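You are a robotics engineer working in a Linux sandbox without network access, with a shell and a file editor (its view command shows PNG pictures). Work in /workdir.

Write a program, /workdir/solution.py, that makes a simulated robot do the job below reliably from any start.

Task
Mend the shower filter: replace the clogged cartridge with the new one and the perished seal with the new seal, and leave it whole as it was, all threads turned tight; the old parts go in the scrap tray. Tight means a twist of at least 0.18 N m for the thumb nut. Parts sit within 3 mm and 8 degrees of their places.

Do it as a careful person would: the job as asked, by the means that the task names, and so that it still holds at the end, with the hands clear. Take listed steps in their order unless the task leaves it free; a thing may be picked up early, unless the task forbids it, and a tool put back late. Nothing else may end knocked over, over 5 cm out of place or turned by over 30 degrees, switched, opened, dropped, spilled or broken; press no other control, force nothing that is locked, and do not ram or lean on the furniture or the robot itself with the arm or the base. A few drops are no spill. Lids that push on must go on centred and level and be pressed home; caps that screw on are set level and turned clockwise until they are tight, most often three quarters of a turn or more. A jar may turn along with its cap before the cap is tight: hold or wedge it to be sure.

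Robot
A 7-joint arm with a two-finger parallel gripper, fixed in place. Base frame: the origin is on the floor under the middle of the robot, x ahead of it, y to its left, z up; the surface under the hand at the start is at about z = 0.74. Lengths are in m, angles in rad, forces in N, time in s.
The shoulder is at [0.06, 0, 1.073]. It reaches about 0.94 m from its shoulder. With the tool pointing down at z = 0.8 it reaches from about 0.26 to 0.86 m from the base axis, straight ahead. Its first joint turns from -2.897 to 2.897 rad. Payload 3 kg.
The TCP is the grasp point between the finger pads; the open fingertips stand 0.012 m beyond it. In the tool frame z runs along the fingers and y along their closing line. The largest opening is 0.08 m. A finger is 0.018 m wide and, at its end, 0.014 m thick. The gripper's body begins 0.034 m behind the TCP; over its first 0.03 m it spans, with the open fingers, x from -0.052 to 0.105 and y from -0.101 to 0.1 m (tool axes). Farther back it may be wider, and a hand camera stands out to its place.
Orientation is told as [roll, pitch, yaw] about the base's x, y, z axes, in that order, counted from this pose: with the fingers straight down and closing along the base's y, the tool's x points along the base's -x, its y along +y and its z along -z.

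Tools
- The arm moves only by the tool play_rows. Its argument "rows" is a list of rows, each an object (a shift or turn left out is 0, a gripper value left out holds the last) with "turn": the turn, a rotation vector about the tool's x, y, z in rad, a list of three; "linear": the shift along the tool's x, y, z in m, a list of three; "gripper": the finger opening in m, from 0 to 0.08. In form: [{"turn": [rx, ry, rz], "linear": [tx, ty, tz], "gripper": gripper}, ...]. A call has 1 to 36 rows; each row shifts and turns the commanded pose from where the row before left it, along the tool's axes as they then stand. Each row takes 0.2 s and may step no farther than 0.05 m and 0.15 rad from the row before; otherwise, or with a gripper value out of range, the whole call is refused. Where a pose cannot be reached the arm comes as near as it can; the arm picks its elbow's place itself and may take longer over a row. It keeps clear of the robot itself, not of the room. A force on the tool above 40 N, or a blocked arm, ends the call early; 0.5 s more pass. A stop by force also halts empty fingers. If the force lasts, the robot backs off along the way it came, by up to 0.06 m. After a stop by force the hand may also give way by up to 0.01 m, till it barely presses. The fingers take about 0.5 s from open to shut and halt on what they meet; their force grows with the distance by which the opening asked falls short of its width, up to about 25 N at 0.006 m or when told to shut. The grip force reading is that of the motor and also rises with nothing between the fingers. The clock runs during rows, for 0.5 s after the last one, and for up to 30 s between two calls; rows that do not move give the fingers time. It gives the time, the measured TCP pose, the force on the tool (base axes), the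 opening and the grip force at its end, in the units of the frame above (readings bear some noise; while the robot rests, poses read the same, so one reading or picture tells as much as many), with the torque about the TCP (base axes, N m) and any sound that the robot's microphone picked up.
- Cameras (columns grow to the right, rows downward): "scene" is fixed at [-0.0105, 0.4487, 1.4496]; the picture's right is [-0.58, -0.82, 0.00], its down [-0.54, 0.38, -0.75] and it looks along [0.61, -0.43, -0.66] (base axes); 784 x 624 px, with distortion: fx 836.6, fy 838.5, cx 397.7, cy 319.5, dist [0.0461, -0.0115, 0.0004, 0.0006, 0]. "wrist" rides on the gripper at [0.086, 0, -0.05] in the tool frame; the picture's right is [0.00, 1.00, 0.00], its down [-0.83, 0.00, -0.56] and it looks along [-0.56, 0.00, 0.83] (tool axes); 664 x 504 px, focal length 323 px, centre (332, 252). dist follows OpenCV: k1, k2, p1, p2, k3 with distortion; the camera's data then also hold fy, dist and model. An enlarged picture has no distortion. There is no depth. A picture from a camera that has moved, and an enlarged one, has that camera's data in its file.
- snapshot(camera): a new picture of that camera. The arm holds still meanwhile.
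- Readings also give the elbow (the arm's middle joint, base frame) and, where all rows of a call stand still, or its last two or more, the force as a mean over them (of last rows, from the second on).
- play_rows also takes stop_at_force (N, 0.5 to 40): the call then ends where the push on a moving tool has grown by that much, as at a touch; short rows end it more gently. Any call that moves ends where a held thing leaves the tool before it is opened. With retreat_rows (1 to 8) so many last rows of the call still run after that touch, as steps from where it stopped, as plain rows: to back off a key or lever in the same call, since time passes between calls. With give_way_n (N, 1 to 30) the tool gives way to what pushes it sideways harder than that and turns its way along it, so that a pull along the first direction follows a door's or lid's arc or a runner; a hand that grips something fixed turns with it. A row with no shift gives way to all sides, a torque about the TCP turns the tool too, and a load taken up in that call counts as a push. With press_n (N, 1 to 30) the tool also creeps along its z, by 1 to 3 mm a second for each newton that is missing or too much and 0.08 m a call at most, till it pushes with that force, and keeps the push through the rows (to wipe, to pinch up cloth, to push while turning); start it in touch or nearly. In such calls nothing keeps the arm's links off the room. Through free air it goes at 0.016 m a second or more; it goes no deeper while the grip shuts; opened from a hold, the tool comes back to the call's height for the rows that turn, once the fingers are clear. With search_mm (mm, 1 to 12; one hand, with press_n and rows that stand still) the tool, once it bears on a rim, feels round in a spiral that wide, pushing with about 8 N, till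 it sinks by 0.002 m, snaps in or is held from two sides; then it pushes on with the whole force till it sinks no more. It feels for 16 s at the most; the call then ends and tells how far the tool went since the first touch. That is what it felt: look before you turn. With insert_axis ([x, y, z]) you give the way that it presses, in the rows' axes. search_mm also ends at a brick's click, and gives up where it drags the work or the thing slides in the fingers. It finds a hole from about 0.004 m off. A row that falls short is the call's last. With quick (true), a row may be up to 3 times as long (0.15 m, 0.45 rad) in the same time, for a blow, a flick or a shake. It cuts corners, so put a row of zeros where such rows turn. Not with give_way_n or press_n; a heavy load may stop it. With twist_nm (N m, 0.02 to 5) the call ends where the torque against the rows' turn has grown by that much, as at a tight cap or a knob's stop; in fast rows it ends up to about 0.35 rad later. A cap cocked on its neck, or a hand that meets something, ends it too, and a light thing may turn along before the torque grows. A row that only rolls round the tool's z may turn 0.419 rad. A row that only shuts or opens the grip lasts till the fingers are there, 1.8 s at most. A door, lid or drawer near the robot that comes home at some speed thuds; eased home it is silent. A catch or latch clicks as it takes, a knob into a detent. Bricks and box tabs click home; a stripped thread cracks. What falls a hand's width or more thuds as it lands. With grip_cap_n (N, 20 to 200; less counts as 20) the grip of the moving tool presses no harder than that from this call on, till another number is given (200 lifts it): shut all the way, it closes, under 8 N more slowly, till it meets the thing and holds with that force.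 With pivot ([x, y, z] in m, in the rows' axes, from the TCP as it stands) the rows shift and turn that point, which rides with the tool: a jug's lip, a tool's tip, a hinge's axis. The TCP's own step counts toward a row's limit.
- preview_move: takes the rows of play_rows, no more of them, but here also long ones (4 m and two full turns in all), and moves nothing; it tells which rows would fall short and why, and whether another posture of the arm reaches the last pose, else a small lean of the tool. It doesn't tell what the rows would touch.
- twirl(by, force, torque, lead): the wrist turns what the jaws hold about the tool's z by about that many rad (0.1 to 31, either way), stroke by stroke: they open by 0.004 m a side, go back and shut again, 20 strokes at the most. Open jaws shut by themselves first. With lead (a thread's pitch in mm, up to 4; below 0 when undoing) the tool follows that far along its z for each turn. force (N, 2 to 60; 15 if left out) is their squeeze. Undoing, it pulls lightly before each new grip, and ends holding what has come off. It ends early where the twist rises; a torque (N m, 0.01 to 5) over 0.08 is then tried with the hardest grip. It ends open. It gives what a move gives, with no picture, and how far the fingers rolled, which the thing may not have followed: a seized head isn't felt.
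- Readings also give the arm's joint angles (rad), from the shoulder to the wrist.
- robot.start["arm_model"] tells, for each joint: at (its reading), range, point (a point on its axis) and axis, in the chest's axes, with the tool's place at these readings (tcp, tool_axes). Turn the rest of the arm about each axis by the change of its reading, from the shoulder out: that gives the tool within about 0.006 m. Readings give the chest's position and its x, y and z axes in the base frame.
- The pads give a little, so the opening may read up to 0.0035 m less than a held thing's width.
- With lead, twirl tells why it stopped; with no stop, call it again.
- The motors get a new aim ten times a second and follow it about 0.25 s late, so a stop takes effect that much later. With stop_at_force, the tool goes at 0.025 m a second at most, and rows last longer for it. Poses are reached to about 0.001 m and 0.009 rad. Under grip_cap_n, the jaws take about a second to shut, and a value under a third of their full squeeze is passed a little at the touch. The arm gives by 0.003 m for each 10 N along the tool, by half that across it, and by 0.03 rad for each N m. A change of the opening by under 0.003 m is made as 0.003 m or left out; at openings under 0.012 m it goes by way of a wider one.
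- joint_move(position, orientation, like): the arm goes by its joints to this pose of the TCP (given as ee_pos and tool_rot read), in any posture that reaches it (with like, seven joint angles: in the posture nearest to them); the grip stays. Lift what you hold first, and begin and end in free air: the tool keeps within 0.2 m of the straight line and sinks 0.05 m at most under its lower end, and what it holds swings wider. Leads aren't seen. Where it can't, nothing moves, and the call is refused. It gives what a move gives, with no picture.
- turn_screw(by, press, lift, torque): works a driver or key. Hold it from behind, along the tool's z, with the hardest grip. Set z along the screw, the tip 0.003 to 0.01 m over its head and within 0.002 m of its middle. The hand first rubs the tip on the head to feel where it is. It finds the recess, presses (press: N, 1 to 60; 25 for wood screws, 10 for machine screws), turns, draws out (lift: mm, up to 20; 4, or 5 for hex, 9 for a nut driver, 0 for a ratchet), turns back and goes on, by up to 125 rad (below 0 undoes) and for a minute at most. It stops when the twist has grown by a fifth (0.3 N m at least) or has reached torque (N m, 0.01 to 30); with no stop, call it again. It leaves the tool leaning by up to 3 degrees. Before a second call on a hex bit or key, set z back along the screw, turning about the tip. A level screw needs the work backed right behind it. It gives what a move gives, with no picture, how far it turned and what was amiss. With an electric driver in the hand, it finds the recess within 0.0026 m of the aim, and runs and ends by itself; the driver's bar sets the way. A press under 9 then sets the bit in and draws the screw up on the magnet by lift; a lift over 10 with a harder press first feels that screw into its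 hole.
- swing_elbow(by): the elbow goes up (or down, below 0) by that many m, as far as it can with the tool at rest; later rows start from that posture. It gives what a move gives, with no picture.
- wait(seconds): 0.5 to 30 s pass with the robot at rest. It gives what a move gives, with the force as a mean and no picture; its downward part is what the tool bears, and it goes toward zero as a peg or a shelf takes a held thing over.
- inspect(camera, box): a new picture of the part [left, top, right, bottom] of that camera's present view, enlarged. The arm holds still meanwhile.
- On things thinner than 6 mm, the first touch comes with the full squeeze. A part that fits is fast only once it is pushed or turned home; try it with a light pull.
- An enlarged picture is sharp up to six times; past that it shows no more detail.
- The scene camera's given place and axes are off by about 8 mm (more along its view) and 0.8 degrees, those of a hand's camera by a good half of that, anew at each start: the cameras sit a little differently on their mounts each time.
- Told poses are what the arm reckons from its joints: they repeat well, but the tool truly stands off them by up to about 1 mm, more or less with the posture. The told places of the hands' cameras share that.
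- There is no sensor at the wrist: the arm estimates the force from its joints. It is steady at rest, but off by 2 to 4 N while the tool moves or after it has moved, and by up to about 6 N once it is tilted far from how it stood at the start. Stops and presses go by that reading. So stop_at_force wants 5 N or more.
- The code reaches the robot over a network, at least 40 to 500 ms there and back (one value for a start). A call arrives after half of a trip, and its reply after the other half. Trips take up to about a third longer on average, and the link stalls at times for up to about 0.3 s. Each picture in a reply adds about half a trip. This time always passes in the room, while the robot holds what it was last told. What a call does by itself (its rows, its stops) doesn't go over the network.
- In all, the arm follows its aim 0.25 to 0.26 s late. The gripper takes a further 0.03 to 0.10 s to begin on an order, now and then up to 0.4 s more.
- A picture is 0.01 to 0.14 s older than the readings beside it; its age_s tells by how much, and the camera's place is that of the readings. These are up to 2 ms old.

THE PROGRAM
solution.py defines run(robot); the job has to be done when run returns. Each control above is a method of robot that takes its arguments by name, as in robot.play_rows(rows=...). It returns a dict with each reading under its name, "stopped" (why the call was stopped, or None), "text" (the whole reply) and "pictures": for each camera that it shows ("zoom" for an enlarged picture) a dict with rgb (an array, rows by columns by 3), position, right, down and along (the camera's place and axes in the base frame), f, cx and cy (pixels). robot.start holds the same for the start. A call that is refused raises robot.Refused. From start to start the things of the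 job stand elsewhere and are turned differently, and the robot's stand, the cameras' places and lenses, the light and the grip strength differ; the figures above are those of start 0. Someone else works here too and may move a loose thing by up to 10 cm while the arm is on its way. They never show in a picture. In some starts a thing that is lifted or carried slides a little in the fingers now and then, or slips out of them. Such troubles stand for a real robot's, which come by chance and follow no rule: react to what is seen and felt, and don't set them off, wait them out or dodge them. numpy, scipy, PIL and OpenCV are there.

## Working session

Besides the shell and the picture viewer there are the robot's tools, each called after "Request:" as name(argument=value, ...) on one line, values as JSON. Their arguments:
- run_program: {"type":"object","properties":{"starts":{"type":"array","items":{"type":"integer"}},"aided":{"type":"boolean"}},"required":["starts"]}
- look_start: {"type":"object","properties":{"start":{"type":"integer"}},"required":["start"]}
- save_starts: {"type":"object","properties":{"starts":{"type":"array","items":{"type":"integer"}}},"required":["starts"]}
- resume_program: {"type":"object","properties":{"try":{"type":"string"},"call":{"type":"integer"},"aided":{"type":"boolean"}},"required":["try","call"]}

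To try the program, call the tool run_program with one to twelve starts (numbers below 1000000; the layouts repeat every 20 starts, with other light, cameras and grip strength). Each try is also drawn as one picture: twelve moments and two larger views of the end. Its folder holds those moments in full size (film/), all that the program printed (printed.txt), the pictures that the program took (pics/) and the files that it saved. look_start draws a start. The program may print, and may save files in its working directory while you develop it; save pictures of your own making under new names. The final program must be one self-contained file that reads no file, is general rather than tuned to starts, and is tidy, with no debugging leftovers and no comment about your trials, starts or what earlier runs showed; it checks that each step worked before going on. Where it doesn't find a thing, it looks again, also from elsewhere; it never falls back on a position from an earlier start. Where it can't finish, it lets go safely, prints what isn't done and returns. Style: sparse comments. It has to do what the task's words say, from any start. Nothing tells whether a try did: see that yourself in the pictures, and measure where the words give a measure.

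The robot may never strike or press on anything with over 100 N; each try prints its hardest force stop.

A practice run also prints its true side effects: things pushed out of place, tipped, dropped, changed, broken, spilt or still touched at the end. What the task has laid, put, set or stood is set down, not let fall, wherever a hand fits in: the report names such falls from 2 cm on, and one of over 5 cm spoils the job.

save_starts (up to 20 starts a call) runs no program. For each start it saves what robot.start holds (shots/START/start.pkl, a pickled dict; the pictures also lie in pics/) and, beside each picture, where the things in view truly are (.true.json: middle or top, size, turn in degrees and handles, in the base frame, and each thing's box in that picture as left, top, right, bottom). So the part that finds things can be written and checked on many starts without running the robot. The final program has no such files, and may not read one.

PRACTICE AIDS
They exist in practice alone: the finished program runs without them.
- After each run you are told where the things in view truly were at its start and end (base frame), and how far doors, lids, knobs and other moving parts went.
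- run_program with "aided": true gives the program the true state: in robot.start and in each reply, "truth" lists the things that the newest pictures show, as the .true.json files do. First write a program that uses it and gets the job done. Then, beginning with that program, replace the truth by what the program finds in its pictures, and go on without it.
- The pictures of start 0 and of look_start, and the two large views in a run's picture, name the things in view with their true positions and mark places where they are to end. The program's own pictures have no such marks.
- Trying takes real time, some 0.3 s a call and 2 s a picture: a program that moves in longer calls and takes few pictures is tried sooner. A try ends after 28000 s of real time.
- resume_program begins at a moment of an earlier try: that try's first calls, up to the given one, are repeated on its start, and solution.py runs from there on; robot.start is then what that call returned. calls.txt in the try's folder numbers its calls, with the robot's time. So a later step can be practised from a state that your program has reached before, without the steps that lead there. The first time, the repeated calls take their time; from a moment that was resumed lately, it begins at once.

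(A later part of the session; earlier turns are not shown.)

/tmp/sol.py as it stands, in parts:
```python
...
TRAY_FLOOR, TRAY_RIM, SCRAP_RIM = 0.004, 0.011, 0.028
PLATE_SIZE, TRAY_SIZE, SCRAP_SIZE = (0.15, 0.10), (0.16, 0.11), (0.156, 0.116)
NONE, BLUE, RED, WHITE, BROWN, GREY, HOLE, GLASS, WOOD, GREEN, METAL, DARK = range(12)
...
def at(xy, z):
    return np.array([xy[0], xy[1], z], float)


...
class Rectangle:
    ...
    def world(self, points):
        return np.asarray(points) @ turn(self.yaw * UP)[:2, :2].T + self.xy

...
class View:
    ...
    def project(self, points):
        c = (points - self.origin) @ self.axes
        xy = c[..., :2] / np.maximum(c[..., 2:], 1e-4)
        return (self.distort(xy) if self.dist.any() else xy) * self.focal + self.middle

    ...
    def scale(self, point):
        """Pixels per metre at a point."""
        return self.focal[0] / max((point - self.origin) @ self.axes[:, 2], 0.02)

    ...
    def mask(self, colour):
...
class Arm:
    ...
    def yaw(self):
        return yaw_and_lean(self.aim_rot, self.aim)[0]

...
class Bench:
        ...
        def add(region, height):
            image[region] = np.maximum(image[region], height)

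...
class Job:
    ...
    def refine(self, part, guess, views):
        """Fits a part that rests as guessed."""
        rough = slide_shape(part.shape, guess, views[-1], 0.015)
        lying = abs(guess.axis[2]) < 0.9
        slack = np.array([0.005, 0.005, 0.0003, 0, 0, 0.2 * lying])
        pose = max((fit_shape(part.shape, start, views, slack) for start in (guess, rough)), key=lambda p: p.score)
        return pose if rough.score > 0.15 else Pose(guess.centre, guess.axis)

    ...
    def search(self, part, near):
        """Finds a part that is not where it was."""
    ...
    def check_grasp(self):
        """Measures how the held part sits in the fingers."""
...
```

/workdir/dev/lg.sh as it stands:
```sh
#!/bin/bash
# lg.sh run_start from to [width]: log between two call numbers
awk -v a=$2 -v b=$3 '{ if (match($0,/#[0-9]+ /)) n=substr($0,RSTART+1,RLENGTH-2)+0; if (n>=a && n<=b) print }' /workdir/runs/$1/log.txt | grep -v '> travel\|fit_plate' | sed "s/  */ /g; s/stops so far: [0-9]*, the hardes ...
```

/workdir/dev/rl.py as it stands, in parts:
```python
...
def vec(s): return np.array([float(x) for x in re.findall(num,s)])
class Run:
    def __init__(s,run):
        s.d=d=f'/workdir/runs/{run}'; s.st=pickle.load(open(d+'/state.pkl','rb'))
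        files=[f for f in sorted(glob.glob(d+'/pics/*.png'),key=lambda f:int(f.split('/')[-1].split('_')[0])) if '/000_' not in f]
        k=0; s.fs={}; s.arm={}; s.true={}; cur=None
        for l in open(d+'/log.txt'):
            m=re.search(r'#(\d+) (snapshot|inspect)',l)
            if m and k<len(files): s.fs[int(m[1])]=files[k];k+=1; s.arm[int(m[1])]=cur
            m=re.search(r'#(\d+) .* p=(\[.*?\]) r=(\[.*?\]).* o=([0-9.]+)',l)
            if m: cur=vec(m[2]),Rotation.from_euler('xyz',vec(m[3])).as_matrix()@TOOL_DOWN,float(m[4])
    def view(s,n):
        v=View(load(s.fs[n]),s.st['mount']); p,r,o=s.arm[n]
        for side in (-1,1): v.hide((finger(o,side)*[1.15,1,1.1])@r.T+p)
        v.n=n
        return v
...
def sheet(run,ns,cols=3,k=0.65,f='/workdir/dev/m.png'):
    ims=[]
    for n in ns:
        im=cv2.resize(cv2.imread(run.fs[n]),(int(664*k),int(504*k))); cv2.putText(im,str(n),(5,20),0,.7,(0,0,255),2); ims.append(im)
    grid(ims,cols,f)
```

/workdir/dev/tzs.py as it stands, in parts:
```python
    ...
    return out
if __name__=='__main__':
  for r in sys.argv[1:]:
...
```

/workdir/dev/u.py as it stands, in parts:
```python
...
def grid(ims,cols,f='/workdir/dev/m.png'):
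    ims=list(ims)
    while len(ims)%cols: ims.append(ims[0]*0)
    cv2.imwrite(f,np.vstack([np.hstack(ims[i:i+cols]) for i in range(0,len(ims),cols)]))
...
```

```bash
cd /workdir; cat dev/hl.sh; n=$(grep -n INJECT runs/031_start2/log.txt | head -1 | cut -d: -f1); sed -n "$n,\$p" runs/031_start2/log.txt | grep -v '#[0-9]\|travel\|fit_plate' | sed 's/  */ /g' | cut -c1-190 | head -50
```

```text
#!/bin/bash
# high-level log: hl.sh run from to [width]
/workdir/dev/lg.sh $1 $2 $3 400 | grep -v 'inspect\|snapshot\|check_plate\|grip_on_rod\|> try_to\|> pick\|> lift_off\|> seated\|> set_down\|< refine(.*s0.00),\[v[0-9]*,v' | awk '!/^ *#/ || /left the tool|thud|40 N|reach|blocked/' | sed 's/ ax\[/ [/g; s/world P([^)]*)//; s/ s0.00)/)/g; s/< check_grasp() = None/grasp/; s/yaw[-0-9.]* //; s/\[0\.[0-9]*,[01]\.[0-9]*\] @/@/' | cut -c1-${4:-170}
 INJECT perished seal 0.3 0
 ! discard Dropped()
 > recover(perished seal)
 > search(perished seal, [0.7753 0.1974 0.9134])
 < candidates(perished seal, v119) = [P([0.8041 0.1057 0.7617] ax[0.38 0.92 0. ] s0.47),P([0.6871 0.3797 0.7482] ax[0. 0. 1.] s0.26),P([0.7542 0.1528 0.7617] ax[-0.38 0.92 0. ] s0.36),P([0.8
 > examine(perished seal, [0.8041 0.1057 0.7617])
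 < refine(perished seal, P([0.7996 0.1162 0.7617] ax[-0.92 0.38 0. ] s0.00), [v121,v123]) = P([0.7967 0.1305 0.7618] ax[-0.89 0.45 0. ] s0.27) TRUE [0.775, 0.197, 0.756] yaw-79.0 tilt0 [0.75
 < refine(perished seal, P([0.7979 0.1153 0.7617] ax[1. 0. 0.] s0.00), [v121,v123]) = P([0.7955 0.1295 0.7617] ax[ 0.99 -0.12 0. ] s0.23) TRUE [0.775, 0.197, 0.756] yaw-79.0 tilt0 [0.752, 0.
 < refine(perished seal, P([0.8162 0.145 0.7542] ax[0. 0. 1.] s0.00), [v121,v123]) = P([0.8178 0.1447 0.7542] ax[0. 0. 1.] s0.39) TRUE [0.775, 0.197, 0.756] yaw-79.0 tilt0 [0.752, 0.761] @12
 < refine(perished seal, P([0.7998 0.115 0.7617] ax[-0.71 0.71 0. ] s0.00), [v121,v123]) = P([0.8005 0.1147 0.7613] ax[-0.79 0.61 0. ] s0.20) TRUE [0.775, 0.197, 0.756] yaw-79.0 tilt0 [0.752
 < refine(perished seal, P([0.7688 0.0864 0.7542] ax[0. 0. 1.] s0.00), [v121,v123]) = P([0.7691 0.0858 0.7543] ax[0. 0. 1.] s0.22) TRUE [0.775, 0.197, 0.756] yaw-79.0 tilt0 [0.752, 0.761] @1
 < refine(perished seal, P([0.7643 0.1449 0.7617] ax[-0.92 0.38 0. ] s0.00), [v121,v123]) = P([0.767 0.1485 0.7615] ax[-0.87 0.49 0. ] s0.24) TRUE [0.775, 0.197, 0.756] yaw-79.0 tilt0 [0.752
 < refine(perished seal, P([0.7967 0.1151 0.7617] ax[0.92 0.38 0. ] s0.00), [v121,v123]) = P([0.7913 0.1309 0.7617] ax[0.85 0.53 0. ] s0.28) TRUE [0.775, 0.197, 0.756] yaw-79.0 tilt0 [0.752,
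 < refine(perished seal, P([0.7661 0.146 0.7617] ax[-0.71 0.71 0. ] s0.00), [v121,v123]) = P([0.766 0.1423 0.7615] ax[-0.74 0.68 -0. ] s0.20) TRUE [0.775, 0.197, 0.756] yaw-79.0 tilt0 [0.752
 < examine = P([0.8176 0.1354 0.7707] ax[-0.01 -0.06 1. ] s0.80) TRUE [0.775, 0.197, 0.756] yaw-79.0 tilt0 [0.752, 0.761] @123
 < search = None P([0.8176 0.1354 0.7707] ax[-0.01 -0.06 1. ] s0.80) TRUE [0.775, 0.197, 0.756] yaw-79.0 tilt0 [0.752, 0.761] @123
 > pick(perished seal, False)
 > try_to_pick(perished seal, False)
 < plan_grasp(perished seal, False) = [[0.8175 0.1349 0.7803],rot[ 2.56 0. -0.17],0.0380,0.1050] 
 < refine(perished seal, P([0.8176 0.1354 0.7707] ax[-0.01 -0.06 1. ] s0.80), [v126]) = P([0.8179 0.138 0.7707] ax[-0.01 -0.06 1. ] s0.47) TRUE [0.775, 0.197, 0.756] yaw-79.0 tilt0 [0.752, 0
 < try_to_pick = False 
 > try_to_pick(perished seal, False)
 < plan_grasp(perished seal, False) = [[0.8178 0.1374 0.7797],rot[ 2.97 -0. -0.09],0.0380,0.1050] 
 < refine(perished seal, P([0.8179 0.138 0.7707] ax[-0.01 -0.06 1. ] s0.47), [v133]) = P([0.8175 0.1391 0.7708] ax[-0.01 -0.06 1. ] s0.38) TRUE [0.775, 0.197, 0.756] yaw-79.0 tilt0 [0.752, 0
 > search(perished seal, [0.8179 0.138 0.7707])
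 > look_on_rod(perished seal)
 < check_plate() = 0.0002 R([0.7999 0.1442] 74.4) TRUE [0.799, 0.144, 0.817] yaw-106.0 tilt0 [0.74, 0.894] @136
 < refine(perished seal, P([0.773 0.1118 0.8752] ax[0. 0. 1.] s0.33), [v137]) = P([0.7734 0.1097 0.8752] ax[0. 0. 1.] s0.34) TRUE [0.775, 0.197, 0.756] yaw-79.0 tilt0 [0.752, 0.761] @137
 < look_on_rod = None None TRUE [0.775, 0.197, 0.756] yaw-79.0 tilt0 [0.752, 0.761] @137
 < candidates(perished seal, v139) = [P([0.7813 0.3188 0.7482] ax[0. 0. 1.] s0.57),P([0.7781 0.1988 0.7542] ax[0. 0. 1.] s0.51),P([0.7784 0.3515 0.7482] ax[0. 0. 1.] s0.39),P([0.7718 0.4032 
 > examine(perished seal, [0.7813 0.3188 0.7482])
 < refine(perished seal, P([0.7478 0.3091 0.7482] ax[0. 0. 1.] s0.00), [v141,v143]) = P([0.7376 0.2822 0.748 ] ax[0. 0. 1.] s0.14) TRUE [0.775, 0.197, 0.756] yaw-79.0 tilt0 [0.752, 0.761] @1
 < refine(perished seal, P([0.7793 0.2989 0.7557] ax[-0.38 0.92 0. ] s0.00), [v141,v143]) = P([0.7696 0.2958 0.7555] ax[-0.37 0.93 0. ] s0.23) TRUE [0.775, 0.197, 0.756] yaw-79.0 tilt0 [0.75
 < refine(perished seal, P([0.7462 0.3078 0.7557] ax[0.38 0.92 0. ] s0.00), [v141,v143]) = P([0.7677 0.2966 0.756 ] ax[-0.12 0.99 0. ] s0.25) TRUE [0.775, 0.197, 0.756] yaw-79.0 tilt0 [0.752
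 < refine(perished seal, P([0.7585 0.3073 0.7557] ax[0. 1. 0.] s0.00), [v141,v143]) = P([0.7696 0.2958 0.7555] ax[-0.36 0.93 0. ] s0.23) TRUE [0.775, 0.197, 0.756] yaw-79.0 tilt0 [0.752, 0.7
 < refine(perished seal, P([0.7819 0.3047 0.7517] ax[-0.92 0.38 0. ] s0.00), [v141,v143]) = P([0.7802 0.3053 0.7521] ax[-1. 0.02 0. ] s0.18) TRUE [0.775, 0.197, 0.756] yaw-79.0 tilt0 [0.752,
 < refine(perished seal, P([0.7815 0.3021 0.7517] ax[-0.71 0.71 0. ] s0.00), [v141,v143]) = P([0.7733 0.2903 0.7521] ax[-0.19 0.98 0. ] s0.19) TRUE [0.775, 0.197, 0.756] yaw-79.0 tilt0 [0.75
 < refine(perished seal, P([0.7462 0.3078 0.7557] ax[0.71 0.71 0. ] s0.00), [v141,v143]) = P([0.7462 0.3069 0.7556] ax[0.12 0.99 0. ] s0.14) TRUE [0.775, 0.197, 0.756] yaw-79.0 tilt0 [0.752,
 < refine(perished seal, P([0.7809 0.3055 0.7517] ax[1. 0. 0.] s0.00), [v141,v143]) = P([0.7787 0.3054 0.7519] ax[0.99 0.1 0. ] s0.23) TRUE [0.775, 0.197, 0.756] yaw-79.0 tilt0 [0.752, 0.761
 < examine = None TRUE [0.775, 0.197, 0.756] yaw-79.0 tilt0 [0.752, 0.761] @143
 > examine(perished seal, [0.7781 0.1988 0.7542])
 < refine(perished seal, P([0.7764 0.1978 0.7542] ax[0. 0. 1.] s0.00), [v145,v147]) = P([0.7762 0.1973 0.7554] ax[0. 0. 1.] s0.40) TRUE [0.775, 0.197, 0.756] yaw-79.0 tilt0 [0.752, 0.761] @1
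 < refine(perished seal, P([0.7757 0.1963 0.7542] ax[0. 0. 1.] s0.00), [v145,v147]) = P([0.7762 0.1973 0.7554] ax[0. 0. 1.] s0.40) TRUE [0.775, 0.197, 0.756] yaw-79.0 tilt0 [0.752, 0.761] @1
 < refine(perished seal, P([0.8179 0.1779 0.7617] ax[0.38 0.92 0. ] s0.00), [v145,v147]) = P([0.8173 0.1795 0.7616] ax[0.34 0.94 0. ] s0.19) TRUE [0.775, 0.197, 0.756] yaw-79.0 tilt0 [0.752,
 < refine(perished seal, P([0.835 0.1811 0.7617] ax[-0.92 0.38 0. ] s0.00), [v145,v147]) = P([0.8364 0.1697 0.7617] ax[-0.78 0.63 0. ] s0.22) TRUE [0.775, 0.197, 0.756] yaw-79.0 tilt0 [0.752
 < refine(perished seal, P([0.815 0.1748 0.7617] ax[0.92 0.38 0. ] s0.00), [v145,v147]) = P([0.8194 0.1616 0.7617] ax[0.89 0.45 0. ] s0.23) TRUE [0.775, 0.197, 0.756] yaw-79.0 tilt0 [0.752, 
 < refine(perished seal, P([0.835 0.1811 0.7617] ax[1. 0. 0.] s0.00), [v145,v147]) = P([0.8336 0.1671 0.7617] ax[ 1. -0.06 0. ] s0.16) TRUE [0.775, 0.197, 0.756] yaw-79.0 tilt0 [0.752, 0.761
 < refine(perished seal, P([0.8168 0.1764 0.7617] ax[0.71 0.71 0. ] s0.00), [v145,v147]) = P([0.8159 0.177 0.7615] ax[0.64 0.77 0. ] s0.18) TRUE [0.775, 0.197, 0.756] yaw-79.0 tilt0 [0.752, 
 < refine(perished seal, P([0.8357 0.1786 0.7617] ax[0. 1. 0.] s0.00), [v145,v147]) = P([0.8373 0.167 0.7617] ax[0.07 1. 0. ] s0.19) TRUE [0.775, 0.197, 0.756] yaw-79.0 tilt0 [0.752, 0.761] 
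 < examine = None TRUE [0.775, 0.197, 0.756] yaw-79.0 tilt0 [0.752, 0.761] @147
```

```bash
cd /workdir; for p in "18 203" "2 158" "4 227"; do set -- $p; echo "== $1"; sed -n "$(($2-4)),$(($2+12))p" runs/031_start$1/log.txt | grep -v 'fit_plate\|travel' | sed 's/  */ /g' | cut -c1-250; done
```

```text
== 18
 #118 10r {'stop_at_force': 6.0} t=223.0 p=[0.4275, 0.0817, 0.8646] r=[-0.003, -0.002, 0.194] F=[0.0, -0.8, 0.5] Tz=-0.07 o=0.0717 g=0.1
 #119 2r t=224.3 p=[0.4269, 0.0824, 0.8649] r=[0.0, 0.0, 0.192] F=[0.6, -0.4, -0.1] Tz=0.04 o=0.0573 g=36.0
 > lift_off_rod(cover)
 #120 25r {'stop_at_force': 25} t=226.4 p=[0.4267, 0.0824, 0.9018] r=[0.0, 0.0, 0.194] F=[2.6, 1.9, -0.5] Tz=-0.2 o=0.007 g=36.0 stopped in row 8: the held thing left the tool; the commanded pose is now the measured one
 ! lift_off_rod Dropped()
 ! try_to_pick Dropped()
 ! pick Dropped()
 > recover(cover)
 #121 2r t=227.9 p=[0.4267, 0.0824, 0.9018] r=[0.0, 0.0, 0.195] F=[1.1, 0.5, -0.5] Tz=-0.25 o=0.0799 g=0.1
 #122 2r t=229.0 p=[0.4267, 0.0824, 0.9018] r=[0.0, 0.0, 0.195] F=[1.1, 0.6, -0.6] Tz=-0.25 o=0.0799 g=0.1
 > search(cover, [0.4267 0.0824 0.8648])
 > look_on_rod(cover)
 #123 3r t=230.4 p=[0.4267, 0.0823, 0.9393] r=[0.0, -0.001, 0.187] F=[0.1, -0.9, -1.2] Tz=-0.09 o=0.0799 g=0.1
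 #124 snapshot {'camera': 'wrist'}
 < check_plate() = 0.0003 R([0.4273 0.0818] 29.1) TRUE [0.429, 0.083, 0.817] yaw-151.0 tilt0 [0.74, 0.894] @124
== 2
 #97 10r {'stop_at_force': 6.0} t=192.3 p=[0.7999, 0.1448, 0.8838] r=[-0.002, 0.004, 0.182] F=[0.1, 0.8, -0.1] Tz=0.06 o=0.0384 g=0.0
 #98 2r t=193.7 p=[0.7999, 0.1449, 0.8839] r=[0.004, 0.002, 0.18] F=[-0.3, 0.7, -0.6] Tz=0.02 o=0.0217 g=37.1
 > lift_off_rod(perished seal)
 #99 8r {'stop_at_force': 25} t=195.8 p=[0.8003, 0.1438, 0.9166] r=[0.002, 0.0, 0.18] F=[0.0, 0.3, -0.5] Tz=-0.02 o=0.0 g=26.8 stopped in row 8: the held thing left the tool; the commanded pose is now the measured one
 ! lift_off_rod Dropped()
 ! try_to_pick Dropped()
 ! pick Dropped()
 > recover(perished seal)
 #100 2r t=197.4 p=[0.8004, 0.1438, 0.9168] r=[0.002, 0.0, 0.181] F=[0.2, 0.6, -0.4] Tz=-0.04 o=0.08 g=0.1
 #101 2r t=198.6 p=[0.8004, 0.1439, 0.9167] r=[0.002, 0.0, 0.181] F=[0.2, 0.6, -0.4] Tz=-0.04 o=0.08 g=0.0
 > search(perished seal, [0.8002 0.1438 0.9079])
 > look_on_rod(perished seal)
 #102 2r t=199.9 p=[0.8001, 0.1439, 0.9387] r=[0.002, 0.0, 0.181] F=[1.0, 0.0, -0.9] Tz=0.03 o=0.08 g=0.0
 #103 snapshot {'camera': 'wrist'}
 < check_plate() = 0.0001 R([0.7998 0.1443] 74.5) TRUE [0.799, 0.144, 0.817] yaw-106.0 tilt0 [0.74, 0.894] @103
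== 4
 #130 10r {'stop_at_force': 6.0} t=282.1 p=[0.5621, 0.1317, 0.8645] r=[0.002, 0.002, 0.228] F=[0.3, 0.3, -0.3] Tz=-0.01 o=0.058 g=0.0
 #131 2r t=283.7 p=[0.5621, 0.1316, 0.8647] r=[0.002, 0.002, 0.228] F=[0.3, 0.6, -0.4] Tz=-0.02 o=0.0435 g=25.0
 > lift_off_rod(clogged cartridge)
 #132 16r {'stop_at_force': 25} t=286.1 p=[0.5625, 0.1308, 0.893] r=[0.0, 0.002, 0.23] F=[-1.4, -1.8, -1.2] Tz=-0.09 o=0.0075 g=26.2 stopped in row 7: the held thing left the tool; the commanded pose is now the measured one
 ! lift_off_rod Dropped()
 ! try_to_pick Dropped()
 ! pick Dropped()
 > recover(clogged cartridge)
 #133 2r t=287.9 p=[0.5624, 0.1309, 0.8931] r=[0.0, 0.002, 0.23] F=[0.2, -0.1, -1.3] Tz=-0.1 o=0.0795 g=0.0
 #134 2r t=289.2 p=[0.5624, 0.1309, 0.8931] r=[0.0, 0.002, 0.23] F=[0.1, 0.0, -1.3] Tz=-0.1 o=0.0795 g=0.1
 > search(clogged cartridge, [0.5631 0.1309 0.8754])
 > look_on_rod(clogged cartridge)
 #135 3r t=290.9 p=[0.5627, 0.132, 0.939] r=[0.0, 0.0, 0.229] F=[0.8, 0.7, -0.7] Tz=-0.03 o=0.0795 g=0.1
 #136 snapshot {'camera': 'wrist'}
 < check_plate() = 0.0006 R([0.5631 0.1309] 132.1) TRUE [0.562, 0.131, 0.817] yaw-48.0 tilt0 [0.74, 0.894] @136
```

```bash
cd /workdir/dev; python3 - <<'EOF'
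from rl import *
r=Run('031_start2')
sheet(r,[119,121,123,139,145,147],cols=3,k=0.7)
EOF
```

```text
(no output)
```

View /workdir/dev/m.png

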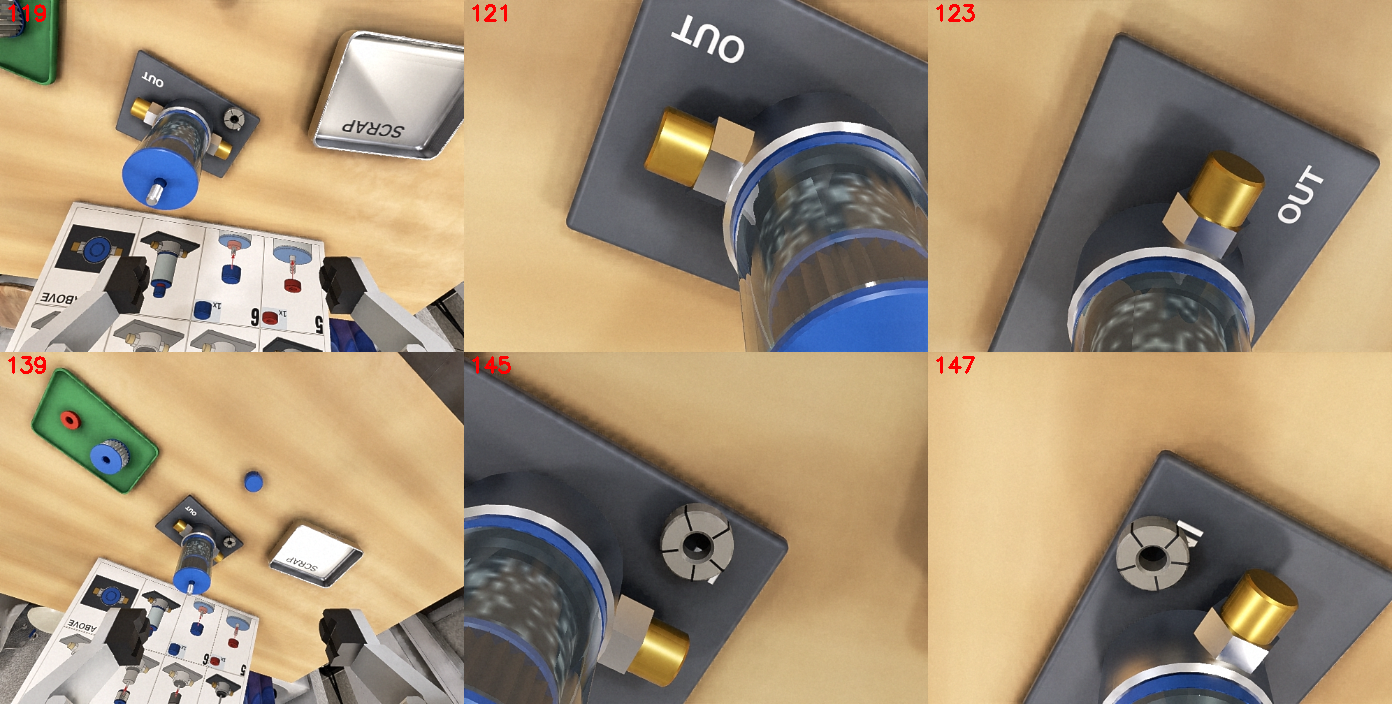

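```bash
cd /workdir; cat > dev/after.sh <<'EOF'
#!/bin/bash
# after.sh run k lines [width]: condensed log after the k-th drop
f=/workdir/runs/$1/log.txt; n=$(grep -n "> recover" $f | sed -n "$2p" | cut -d: -f1)
sed -n "$n,\$p" $f | grep -v 'travel\|fit_plate\|inspect\|snapshot\|> try_to\|hole_con\|< refine(.*s0.00), \[v[0-9]*,v\|< search\|> examine' | awk '!/^ *#/ || /left the tool|thud|40 N|reach|blocked/' | sed 's/  */ /g; s/ ax\[/ [/g; s/world P([^)]*)//; s/ s0.00)/)/g; s/< check_grasp() = None/grasp/; s/yaw[-0-9.]* //; s/\[0\.[0-9]*, [01]\.[0-9]*\] @/@/; s/\([0-9]\.[0-9][0-9][0-9]\)[0-9]/\1/g' | cut -c1-${4:-170} | head -$3
EOF
chmod +x dev/after.sh; dev/after.sh 031_start5 2 16 200; echo; dev/after.sh 031_start7 2 14 200; grep -h "40 N" runs/031_start[57]/log.txt | sed 's/  */ /g' | cut -c1-220
```

```text
 > recover(cover)
 > search(cover, [0.628 0.056 0.953])
 > look_on_rod(cover)
 < check_plate() = 0.000 R([0.647 0.060] 92.8) TRUE [0.649, 0.059, 0.817] tilt0 @181
 < look_on_rod = None None TRUE [0.629, 0.048, 0.885] tilt34 @182
 < candidates(cover, v184) = [P([0.678 0.006 0.769] [0.98 0.2 0. ] s0.55),P([ 0.813 -0.043 0.769] [-0.71 0.71 0. ] s0.45),P([0.845 0.214 0.783] [0. 0. 1.] s0.29)] TRUE [0.629, 0.048, 0.885] tilt34 @18
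 < examine = None TRUE [0.626, 0.059, 0.885] tilt33 @188
 < examine = None TRUE [0.626, 0.059, 0.885] tilt33 @192
 < candidates(cover, v194) = [P([0.609 0.028 0.783] [0. 0. 1.] s0.62),P([ 0.692 -0.085 0.783] [-0. -0. -1.] s0.51),P([0.677 0.000 0.769] [-0. -1. 0.] s0.59),P([ 0.729 -0.125 0.769] [-0.71 0.71 0. ] s0
 < refine(cover, P([0.707 0.021 0.783] [0. 0. 1.]), [v197]) = P([0.699 0.024 0.783] [0. 0. 1.] s0.08) TRUE [0.647, 0.058, 0.854] tilt9 @197
 < refine(cover, P([ 0.728 -0.049 0.783] [-0. -0. -1.]), [v197]) = P([ 0.740 -0.045 0.783] [ 0. 0. -1.] s0.11) TRUE [0.647, 0.058, 0.854] tilt9 @197
 < refine(cover, P([ 0.736 -0.096 0.769] [0.2 0.98 0. ]), [v197]) = P([ 0.730 -0.090 0.769] [0.09 1. 0. ] s0.06) TRUE [0.647, 0.058, 0.854] tilt9 @197
 < refine(cover, P([ 0.728 -0.100 0.769] [0.38 0.92 0. ]), [v197]) = P([ 0.723 -0.097 0.769] [0.24 0.97 0. ] s0.09) TRUE [0.647, 0.058, 0.854] tilt9 @197
 < refine(cover, P([ 0.657 -0.097 0.773] [-0.2 0.98 0. ]), [v197]) = P([ 0.670 -0.106 0.773] [-0.16 0.99 0. ] s0.17) TRUE [0.647, 0.058, 0.854] tilt9 @197
 < refine(cover, P([ 0.737 -0.087 0.769] [0. 1. 0.]), [v197]) = P([ 0.73 -0.102 0.769] [-0.1 0.99 0. ] s0.15) TRUE [0.647, 0.058, 0.854] tilt9 @197
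 < refine(cover, P([ 0.610 -0.117 0.773] [0.56 0.83 0. ]), [v197]) = P([ 0.625 -0.096 0.773] [0.47 0.88 0. ] s0.17) TRUE [0.647, 0.058, 0.854] tilt9 @197

 > recover(cover)
 > search(cover, [0.542 0.145 0.951])
 > look_on_rod(cover)
 < check_plate() = 0.000 R([0.550 0.161 ] 44.3) TRUE [0.551, 0.162, 0.817] tilt0 @138
 < look_on_rod = None None TRUE [0.546, 0.14, 0.885] tilt34 @139
 < candidates(cover, v141) = [P([0.611 0.103 0.783] [0. 0. 1.] s0.50),P([0.629 0.158 0.769] [ 0.92 -0.38 0. ] s0.55),P([0.712 0.173 0.793] [-0. -0. -1.] s0.29),P([0.815 0.328 0.783] [0. 0. 1.] s0.27),
 < examine = None TRUE [0.537, 0.144, 0.885] tilt34 @145
 < examine = None TRUE [0.539, 0.145, 0.885] tilt33 @149
 < candidates(cover, v151) = [P([0.482 0.233 0.783] [0. 0. 1.] s0.53),P([0.539 0.428 0.783] [-0. -0. -1.] s0.48),P([0.431 0.359 0.769] [ 0.71 -0.71 0. ] s0.54),P([0.511 0.364 0.769] [0.92 0.38 0. ] s0
 < refine(cover, P([0.428 0.293 0.769] [ 0.98 -0.2 0. ]), [v154]) = P([0.428 0.293 0.769] [ 0.98 -0.2 0. ]) TRUE [0.55, 0.165, 0.854] tilt11 @154
 < refine(cover, P([0.471 0.313 0.769] [-0.56 -0.83 0. ]), [v154]) = P([0.471 0.313 0.769] [-0.56 -0.83 0. ]) TRUE [0.55, 0.165, 0.854] tilt11 @154
 < refine(cover, P([0.467 0.311 0.769] [-0.38 -0.92 0. ]), [v154]) = P([0.467 0.311 0.769] [-0.38 -0.92 0. ]) TRUE [0.55, 0.165, 0.854] tilt11 @154
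 < refine(cover, P([0.425 0.290 0.769] [1. 0. 0.]), [v154]) = P([0.425 0.290 0.769] [1. 0. 0.]) TRUE [0.55, 0.165, 0.854] tilt11 @154
 < refine(cover, P([0.461 0.312 0.769] [-0.2 -0.98 0. ]), [v154]) = P([0.461 0.312 0.769] [-0.2 -0.98 0. ]) TRUE [0.55, 0.165, 0.854] tilt11 @154
 #193 16r t=359.5 p=[0.5628, 0.2024, 0.9055] r=[0.006, 0.006, 1.946] F=[-0.5, 0.7, 0.6] Tz=0.01 o=0.0799 g=0.1 stopped in row 16: the force on the tool passed its limit at 40 N (the readings are from after the stop); the
```

```bash
cd /workdir/dev; grep -h "stopped" ../runs/031_start[57]/log.txt | grep -v "changed by" | sed 's/  */ /g' | cut -c1-200; python3 - <<'EOF'
from rl import *
r=Run('031_start5'); r2=Run('031_start7')
ims=[]
for rr,ns in ((r,[181,184,197]),(r2,[138,141,151])):
    for n in ns:
        im=cv2.resize(cv2.imread(rr.fs[n]),(465,353)); cv2.putText(im,str(n),(5,20),0,.7,(0,0,255),2); ims.append(im)
grid(ims,3)
EOF
```

```text
 #195 16r t=366.8 p=[0.6177, 0.0299, 0.9416] r=[0.061, -0.047, 0.032] F=[-0.6, 1.6, 0.8] Tz=-0.13 o=0.08 g=0.1 stopped in row 16: the force on the tool passed its limit at 60 N (the readings are from 
 #152 16r t=263.8 p=[0.4845, 0.2349, 0.9235] r=[-0.028, -0.007, 0.442] F=[-0.3, -0.2, 0.8] Tz=0.05 o=0.0799 g=0.0 stopped in row 15: the force on the tool passed its limit at 42 N (the readings are fr
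 #193 16r t=359.5 p=[0.5628, 0.2024, 0.9055] r=[0.006, 0.006, 1.946] F=[-0.5, 0.7, 0.6] Tz=0.01 o=0.0799 g=0.1 stopped in row 16: the force on the tool passed its limit at 40 N (the readings are from 
```

View /workdir/dev/m.png

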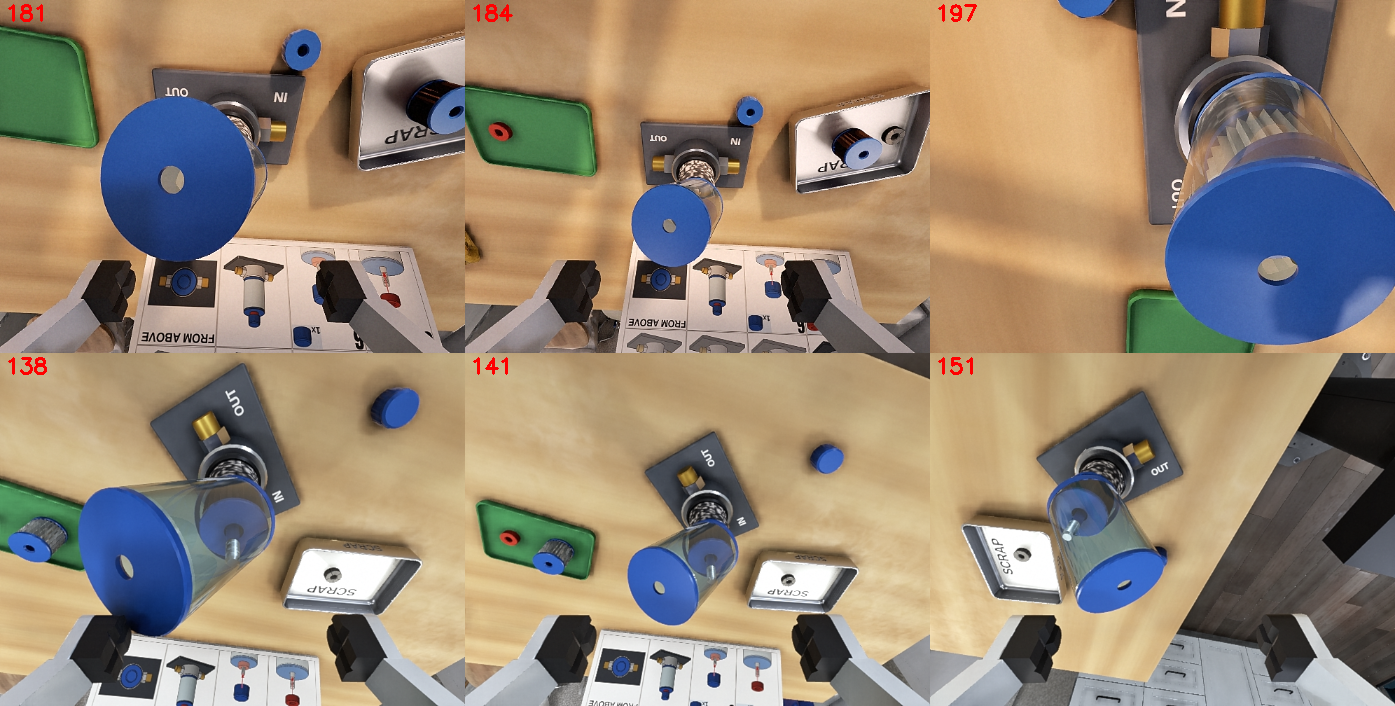

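```bash
cd /workdir; grep -n "CHECKPOINT" runs/031_start3/log.txt | head -5; dev/hl.sh 031_start3 104 150 190 | grep -v "< refine.*v[0-9]*,v" | head -40; echo; dev/after.sh 031_start4 3 22 190
```

```text
1:CHECKPOINT 0 0
30:CHECKPOINT 21 1
142:CHECKPOINT 92 2
594:CHECKPOINT 238 3
 < check_scrap() = 0.0236 R([0.7114 0.3238] 63.0) TRUE [0.71,0.322,0.754] tilt0 @104
 < plan_release([[[0.7155 0.2657],0.0080],[[0.72 0.2746],0.0030],[[0.7245 0.2835],0.0015],[ = [[0.7296 0.3595],rot[0.86 0. 0. ]] 
 < check_scrap() = 0.0257 R([0.7239 0.3463] 63.0) TRUE [0.71,0.322,0.754] tilt0 @106
 < plan_release([[[0.728 0.2882],0.0078],[[0.7325 0.2971],0.0028],[[0.737 0.306],0.0017],[[0 = [[0.7421 0.382 ],rot[0.88 0. 0. ]] 
 < check_scrap() = 0.0257 R([0.7114 0.3238] 63.0) TRUE [0.71,0.322,0.754] tilt0 @108
 grasp in_hand P([ 0.0005 -0.0004 0.0088] [ 0. 0. -1.] s0.95)  TRUE [0.742,0.381,0.803] tilt0 @109
 < discard = False 
 < plan_grasp(perished seal,False) = [[0.742 0.3824 0.7818],rot[-0.52 0. 0. ],0.0380,0.0450] 
 < refine(perished seal,P([0.7421 0.3824 0.7728] [-0.01 -0.01 1. ]),[v116]) = P([0.7506 0.3785 0.7728] [-0.01 -0.01 1. ] s0.25) TRUE [0.721,0.386,0.755] tilt90 @116
 > search(perished seal,[0.7421 0.3824 0.7728])
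 < candidates(perished seal,v119) = [P([0.7206 0.2511 0.745 ] [0. 0. 1.] s0.24),P([0.7471 0.3039 0.7565] [-0.92 0.38 0. ] s0.37),P([0.7156 0.2307 0.7525] [0.38 0.92 0. ] s0.36),P([0.7446 0.2
 > examine(perished seal,[0.7206 0.2511 0.745 ])
 < examine = None TRUE [0.721,0.386,0.755] tilt90 @123
 > examine(perished seal,[0.7471 0.3039 0.7565])
 < examine = None TRUE [0.721,0.386,0.755] tilt90 @127
 < candidates(perished seal,v129) = [P([0.7045 0.0881 0.755 ] [0. 0. 1.] s0.54),P([0.6232 0.1219 0.755 ] [0. 0. 1.] s0.41),P([0.7046 0.1433 0.7625] [1. 0. 0.] s0.40),P([0.7298 0.3498 0.749 ]
 > examine(perished seal,[0.7045 0.0881 0.755 ])
 < examine = P([0.7135 0.0775 0.7532] [0.96 0.18 0.23] s0.47) TRUE [0.721,0.386,0.755] tilt90 @133
 < search = None P([0.7135 0.0775 0.7532] [0.96 0.18 0.23] s0.47) TRUE [0.721,0.386,0.755] tilt90 @133
 < try_to_pick = False 
 < plan_grasp(perished seal,False) = [[0.7135 0.0775 0.7566],rot[ 3.33 0. -0.44],0.0380,0.0850] 
 < refine(perished seal,P([0.7135 0.0775 0.7532] [0.96 0.18 0.23] s0.47),[v137]) = P([0.7106 0.0608 0.7532] [0.97 0.09 0.23] s0.18) TRUE [0.721,0.386,0.755] tilt90 @137
 > search(perished seal,[0.7135 0.0775 0.7532])
 < candidates(perished seal,v140) = [P([0.7141 0.4382 0.749 ] [0. 0. 1.] s0.40),P([0.6485 0.026 0.7625] [0.92 0.38 0. ] s0.51),P([0.6771 0.014 0.7625] [-0.38 0.92 0. ] s0.47),P([0.7 0.377 0.
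 > examine(perished seal,[0.7141 0.4382 0.749 ])
 < examine = P([0.7217 0.3868 0.7559] [0.53 0.85 0. ] s0.51) TRUE [0.721,0.386,0.755] tilt90 @144
 < search = None P([0.7217 0.3868 0.7559] [0.53 0.85 0. ] s0.51) TRUE [0.721,0.386,0.755] tilt90 @144
 < try_to_pick = False 
 < plan_grasp(perished seal,False) = [[0.7217 0.3868 0.7581],rot[ 1.02 0. -0.09],0.0310,0.0450] 
 < refine(perished seal,P([0.7217 0.3868 0.7559] [0.53 0.85 0. ] s0.51),[v147]) = P([0.7326 0.3972 0.7559] [0.38 0.92 0. ] s0.27) TRUE [0.721,0.386,0.755] tilt90 @147
 > search(perished seal,[0.7217 0.3868 0.7559])
 < candidates(perished seal,v150) = [P([0.7405 0.2937 0.7565] [-0.92 0.38 0. ] s0.38),P([0.746 0.3188 0.7565] [0.38 0.92 0. ] s0.25)] TRUE [0.721,0.386,0.755] tilt90 @150
 > examine(perished seal,[0.7405 0.2937 0.7565])

 > recover(new cartridge)
 > search(new cartridge, [0.578 0.012 0.858])
 < candidates(new cartridge, v186) = [P([ 0.579 -0.007 0.762] [0. 0. 1.] s0.89)] TRUE [0.579, -0.007, 0.762] tilt0 @186
 < examine = P([ 0.579 -0.006 0.762] [ 0. -0. 1.] s0.75) TRUE [0.579, -0.007, 0.762] tilt0 @190
 > pick(new cartridge, True)
 < plan_grasp(new cartridge, True) = [[ 0.579 -0.006 0.779],rot[-0.61 0. 0. ],0.058,0.045] 
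 < refine(new cartridge, P([ 0.579 -0.006 0.762] [ 0. -0. 1.] s0.75), [v193]) = P([ 0.579 -0.006 0.762] [ 0. -0. 1.] s0.76) TRUE [0.579, -0.007, 0.762] tilt0 @193
 < refine(new cartridge, P([ 0.579 -0.006 0.762] [ 0. -0. 1.] s0.76), [v196]) = P([ 0.579 -0.006 0.762] [0. 0. 1.] s0.74) TRUE [0.579, -0.007, 0.762] tilt0 @196
 < try_to_pick = True 
 grasp in_hand P([-0.000 0.001 0.017 ] [ 0. -0. -1.] s0.83)  TRUE [0.58, -0.006, 0.782] tilt0 @199
 > mount(new cartridge)
 > lower_onto_rod(new cartridge, 0.300, 0.004)
 < check_plate() = 0.000 R([0.562 0.130] 132.1) TRUE [0.562, 0.131, 0.817] tilt0 @201
 grasp in_hand P([-0.000 -0.000 0.017] [ 0. -0. -1.] s0.86)  TRUE [0.563, 0.129, 0.928] tilt0 @202
 < lower_onto_rod = True 
 > search(new cartridge, [0.562 0.130])
 > look_on_rod(new cartridge)
 < check_plate() = 0.000 R([0.563 0.131 ] 132.1) TRUE [0.562, 0.131, 0.817] tilt0 @212
 < look_on_rod = None P([0.563 0.131 0.847] [0. 0. 1.]) TRUE [0.562, 0.131, 0.847] tilt0 @213
 < mount = True 
CHECKPOINT 213 6
> bring(cover, _, _)
```

```bash
cd /workdir/dev; grep -h "find_trays\|check_scrap" ../runs/031_start3/log.txt | cut -c1-150 | head -6; python3 - <<'EOF'
from rl import *
r=Run('031_start3')
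ims=[]
for n,R in ((102,(0.7114,0.3238)),(104,(0.7114,0.3238)),(106,(0.7239,0.3463)),(108,(0.7114,0.3238))):
    if n not in r.fs: continue
    v=r.view(n); im=v.rgb[...,::-1].astype(np.uint8).copy()
    rect=Rectangle(np.array(R),np.radians(63),SCRAP_SIZE)
    pts=np.array([at(p,.74+SCRAP_RIM) for p in rect.world(np.array([[1,1],[1,-1],[-1,-1],[-1,1]])*np.array(SCRAP_SIZE)/2)])
    cv2.polylines(im,[v.project(pts).astype(np.int32)],True,(0,0,255),1)
    m=(np.dstack([v.mask(METAL),v.mask(WOOD),1-v.clear])*255).astype(np.uint8)
    ims+= [cv2.resize(im,(400,304)),cv2.resize(m,(400,304))]
grid(ims,4)
EOF
```

```text
  < find_trays([v3,v5,v7,v9,v11,v13]) = True R([0.7114 0.3238] 63.0) TRUE [0.71, 0.322, 0.754] yaw-116.0 tilt0 [0.74, 0.768] @15
    < check_scrap() = 0.0236 R([0.7239 0.3438] 63.0) TRUE [0.71, 0.322, 0.754] yaw-116.0 tilt0 [0.74, 0.768] @102
    < check_scrap() = 0.0236 R([0.7114 0.3238] 63.0) TRUE [0.71, 0.322, 0.754] yaw-116.0 tilt0 [0.74, 0.768] @104
    < check_scrap() = 0.0257 R([0.7239 0.3463] 63.0) TRUE [0.71, 0.322, 0.754] yaw-116.0 tilt0 [0.74, 0.768] @106
    < check_scrap() = 0.0257 R([0.7114 0.3238] 63.0) TRUE [0.71, 0.322, 0.754] yaw-116.0 tilt0 [0.74, 0.768] @108
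```

View /workdir/dev/m.png

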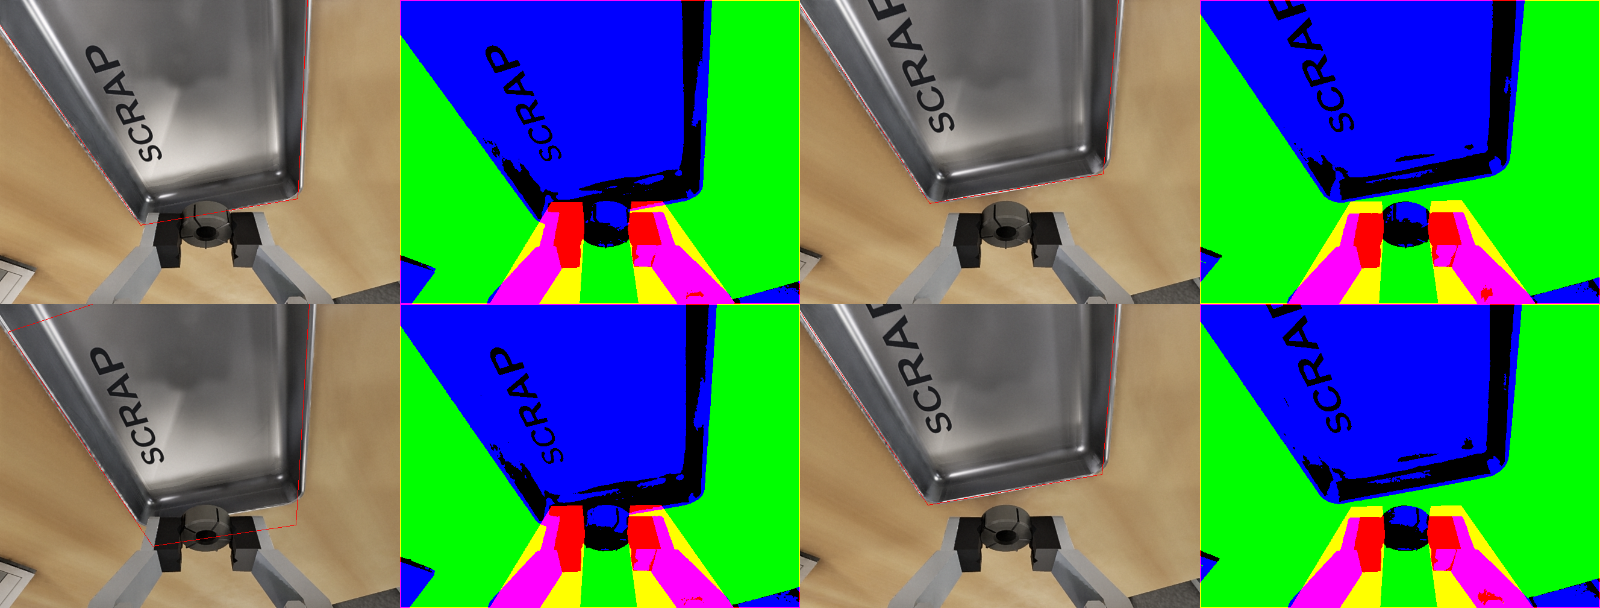

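```bash
cd /workdir; dev/after.sh 031_start4 4 14 190; cd dev;  python3 - <<'EOF'
from rl import *
r=Run('031_start4')
ns=[n for n in r.fs if n>255][:12]; print(ns)
sheet(r,ns[1:9],cols=4,k=0.55)
EOF
```

```text
 > recover(new seal)
 > search(new seal, [0.562 0.122 0.913])
 > look_on_rod(new seal)
 < check_plate() = 0.000 R([0.562 0.130] 132.1) TRUE [0.562, 0.131, 0.817] tilt0 @254
 < refine(new seal, P([0.532 0.093 0.875] [0. 0. 1.]), [v255]) = P([0.532 0.093 0.875] [0. 0. 1.]) TRUE [0.616, 0.032, 0.751] tilt90 @255
 < look_on_rod = None None TRUE [0.616, 0.032, 0.751] tilt90 @255
 < candidates(new seal, v257) = [P([0.615 0.032 0.752] [0.38 0.92 0. ] s0.80)] TRUE [0.616, 0.032, 0.751] tilt90 @257
 < examine = P([0.616 0.031 0.751] [0.56 0.83 0. ] s0.98) TRUE [0.616, 0.032, 0.751] tilt90 @261
 > pick(new seal, True)
 < plan_grasp(new seal, True) = [[0.616 0.031 0.755],rot[ 0.98 0. -0.35],0.038,0.085] 
 < refine(new seal, P([0.616 0.031 0.751] [0.56 0.83 0. ] s0.98), [v264]) = P([0.616 0.031 0.751] [0.55 0.83 0. ] s0.88) TRUE [0.616, 0.032, 0.751] tilt90 @264
 < try_to_pick = False 
 < plan_grasp(new seal, True) = [[0.616 0.031 0.755],rot[ 0.98 -0. 0.52],0.038,0.145] 
 < refine(new seal, P([0.616 0.031 0.751] [0.55 0.83 0. ] s0.88), [v271]) = P([0.616 0.031 0.751] [0.56 0.83 0. ] s1.00) TRUE [0.616, 0.032, 0.751] tilt90 @271
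[257, 259, 261, 264, 271, 278, 285, 292, 299, 306, 313, 320]
```

View /workdir/dev/m.png

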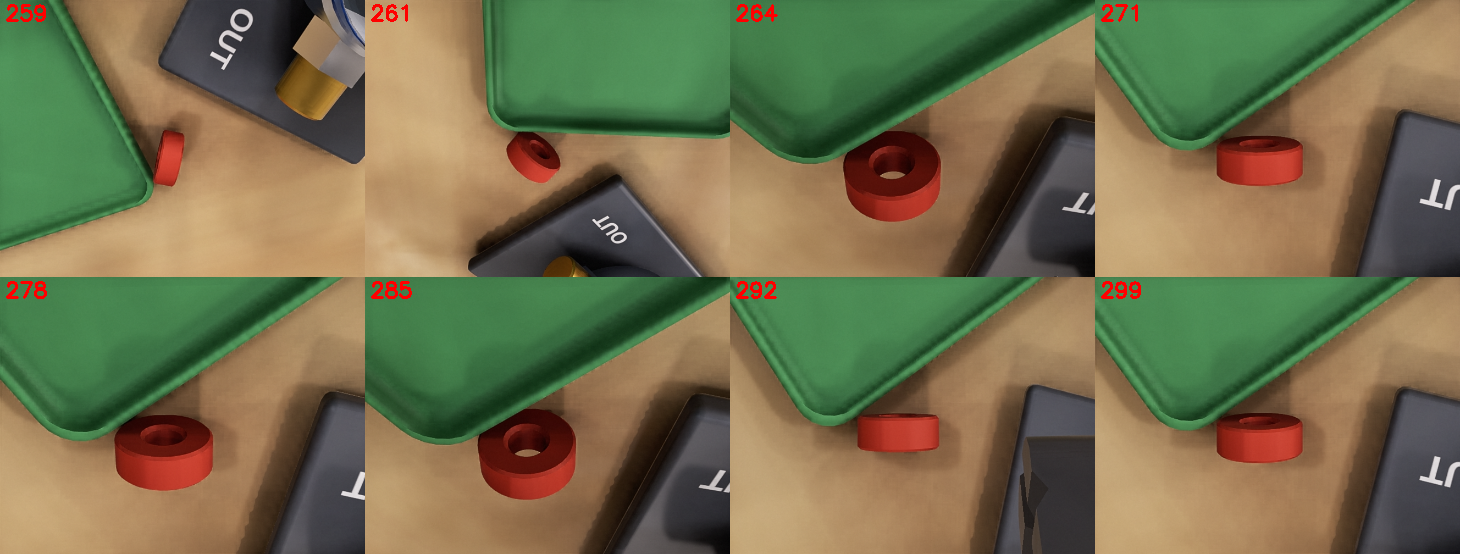

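```bash
cd /workdir/dev; cat > seals.py <<'EOF'
from rl import *
# pictures in which the true place of the loose old seal is logged
def cases():
    out=[]
    for f in sorted(glob.glob('/workdir/runs/0[23]*/log.txt')):
        run=f.split('/')[-2]
        if int(run[:3])<26 or not os.path.exists(f[:-7]+'state.pkl'): continue
        seen=set()
        for l in open(f):
            m=re.search(r'(candidates|refine)\(perished seal, .*?v(\d+)(?:,v(\d+))?\]?\).*TRUE (\[.*?\]) yaw(\S+) tilt(\d+)',l)
            if m:
                c=vec(m[4]); ns=tuple(int(x) for x in (m[2],m[3]) if x)
                if ns not in seen: seen.add(ns); out.append((run,m[1],ns,c,float(m[5]),int(m[6])))
    return out
if __name__=='__main__':
    C=cases(); ims=[]; R={}; per={}
    for run,kind,ns,c,yaw,tilt in C:
        if run not in R: R[run]=Run(run)
        if kind!='refine' or ns[0] not in R[run].fs: continue
        v=R[run].view(ns[0]); uv=v.project(c); k=(run,tuple(c.round(2)))
        if not (40<uv[0]<620 and 40<uv[1]<460) or per.get(k,0)>=2: continue
        per[k]=per.get(k,0)+1
        r=0.028*v.scale(c); M=np.array([[80/r,0,80-uv[0]*80/r],[0,80/r,80-uv[1]*80/r]])
        a=cv2.warpAffine(v.rgb[...,::-1].astype(np.uint8),M,(160,160)); b=cv2.warpAffine((v.mask(GREY)*255).astype(np.uint8),M,(160,160))
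        cv2.putText(a,run[1:3]+'_'+run[9:]+' %d'%ns[0],(2,12),0,.4,(0,0,255),1)
        ims.append(np.vstack([a,np.dstack([b]*3)]))
    print(len(C),len(ims)); grid(ims[:18],9)
EOF
python3 seals.py
```

```text
84 4
```

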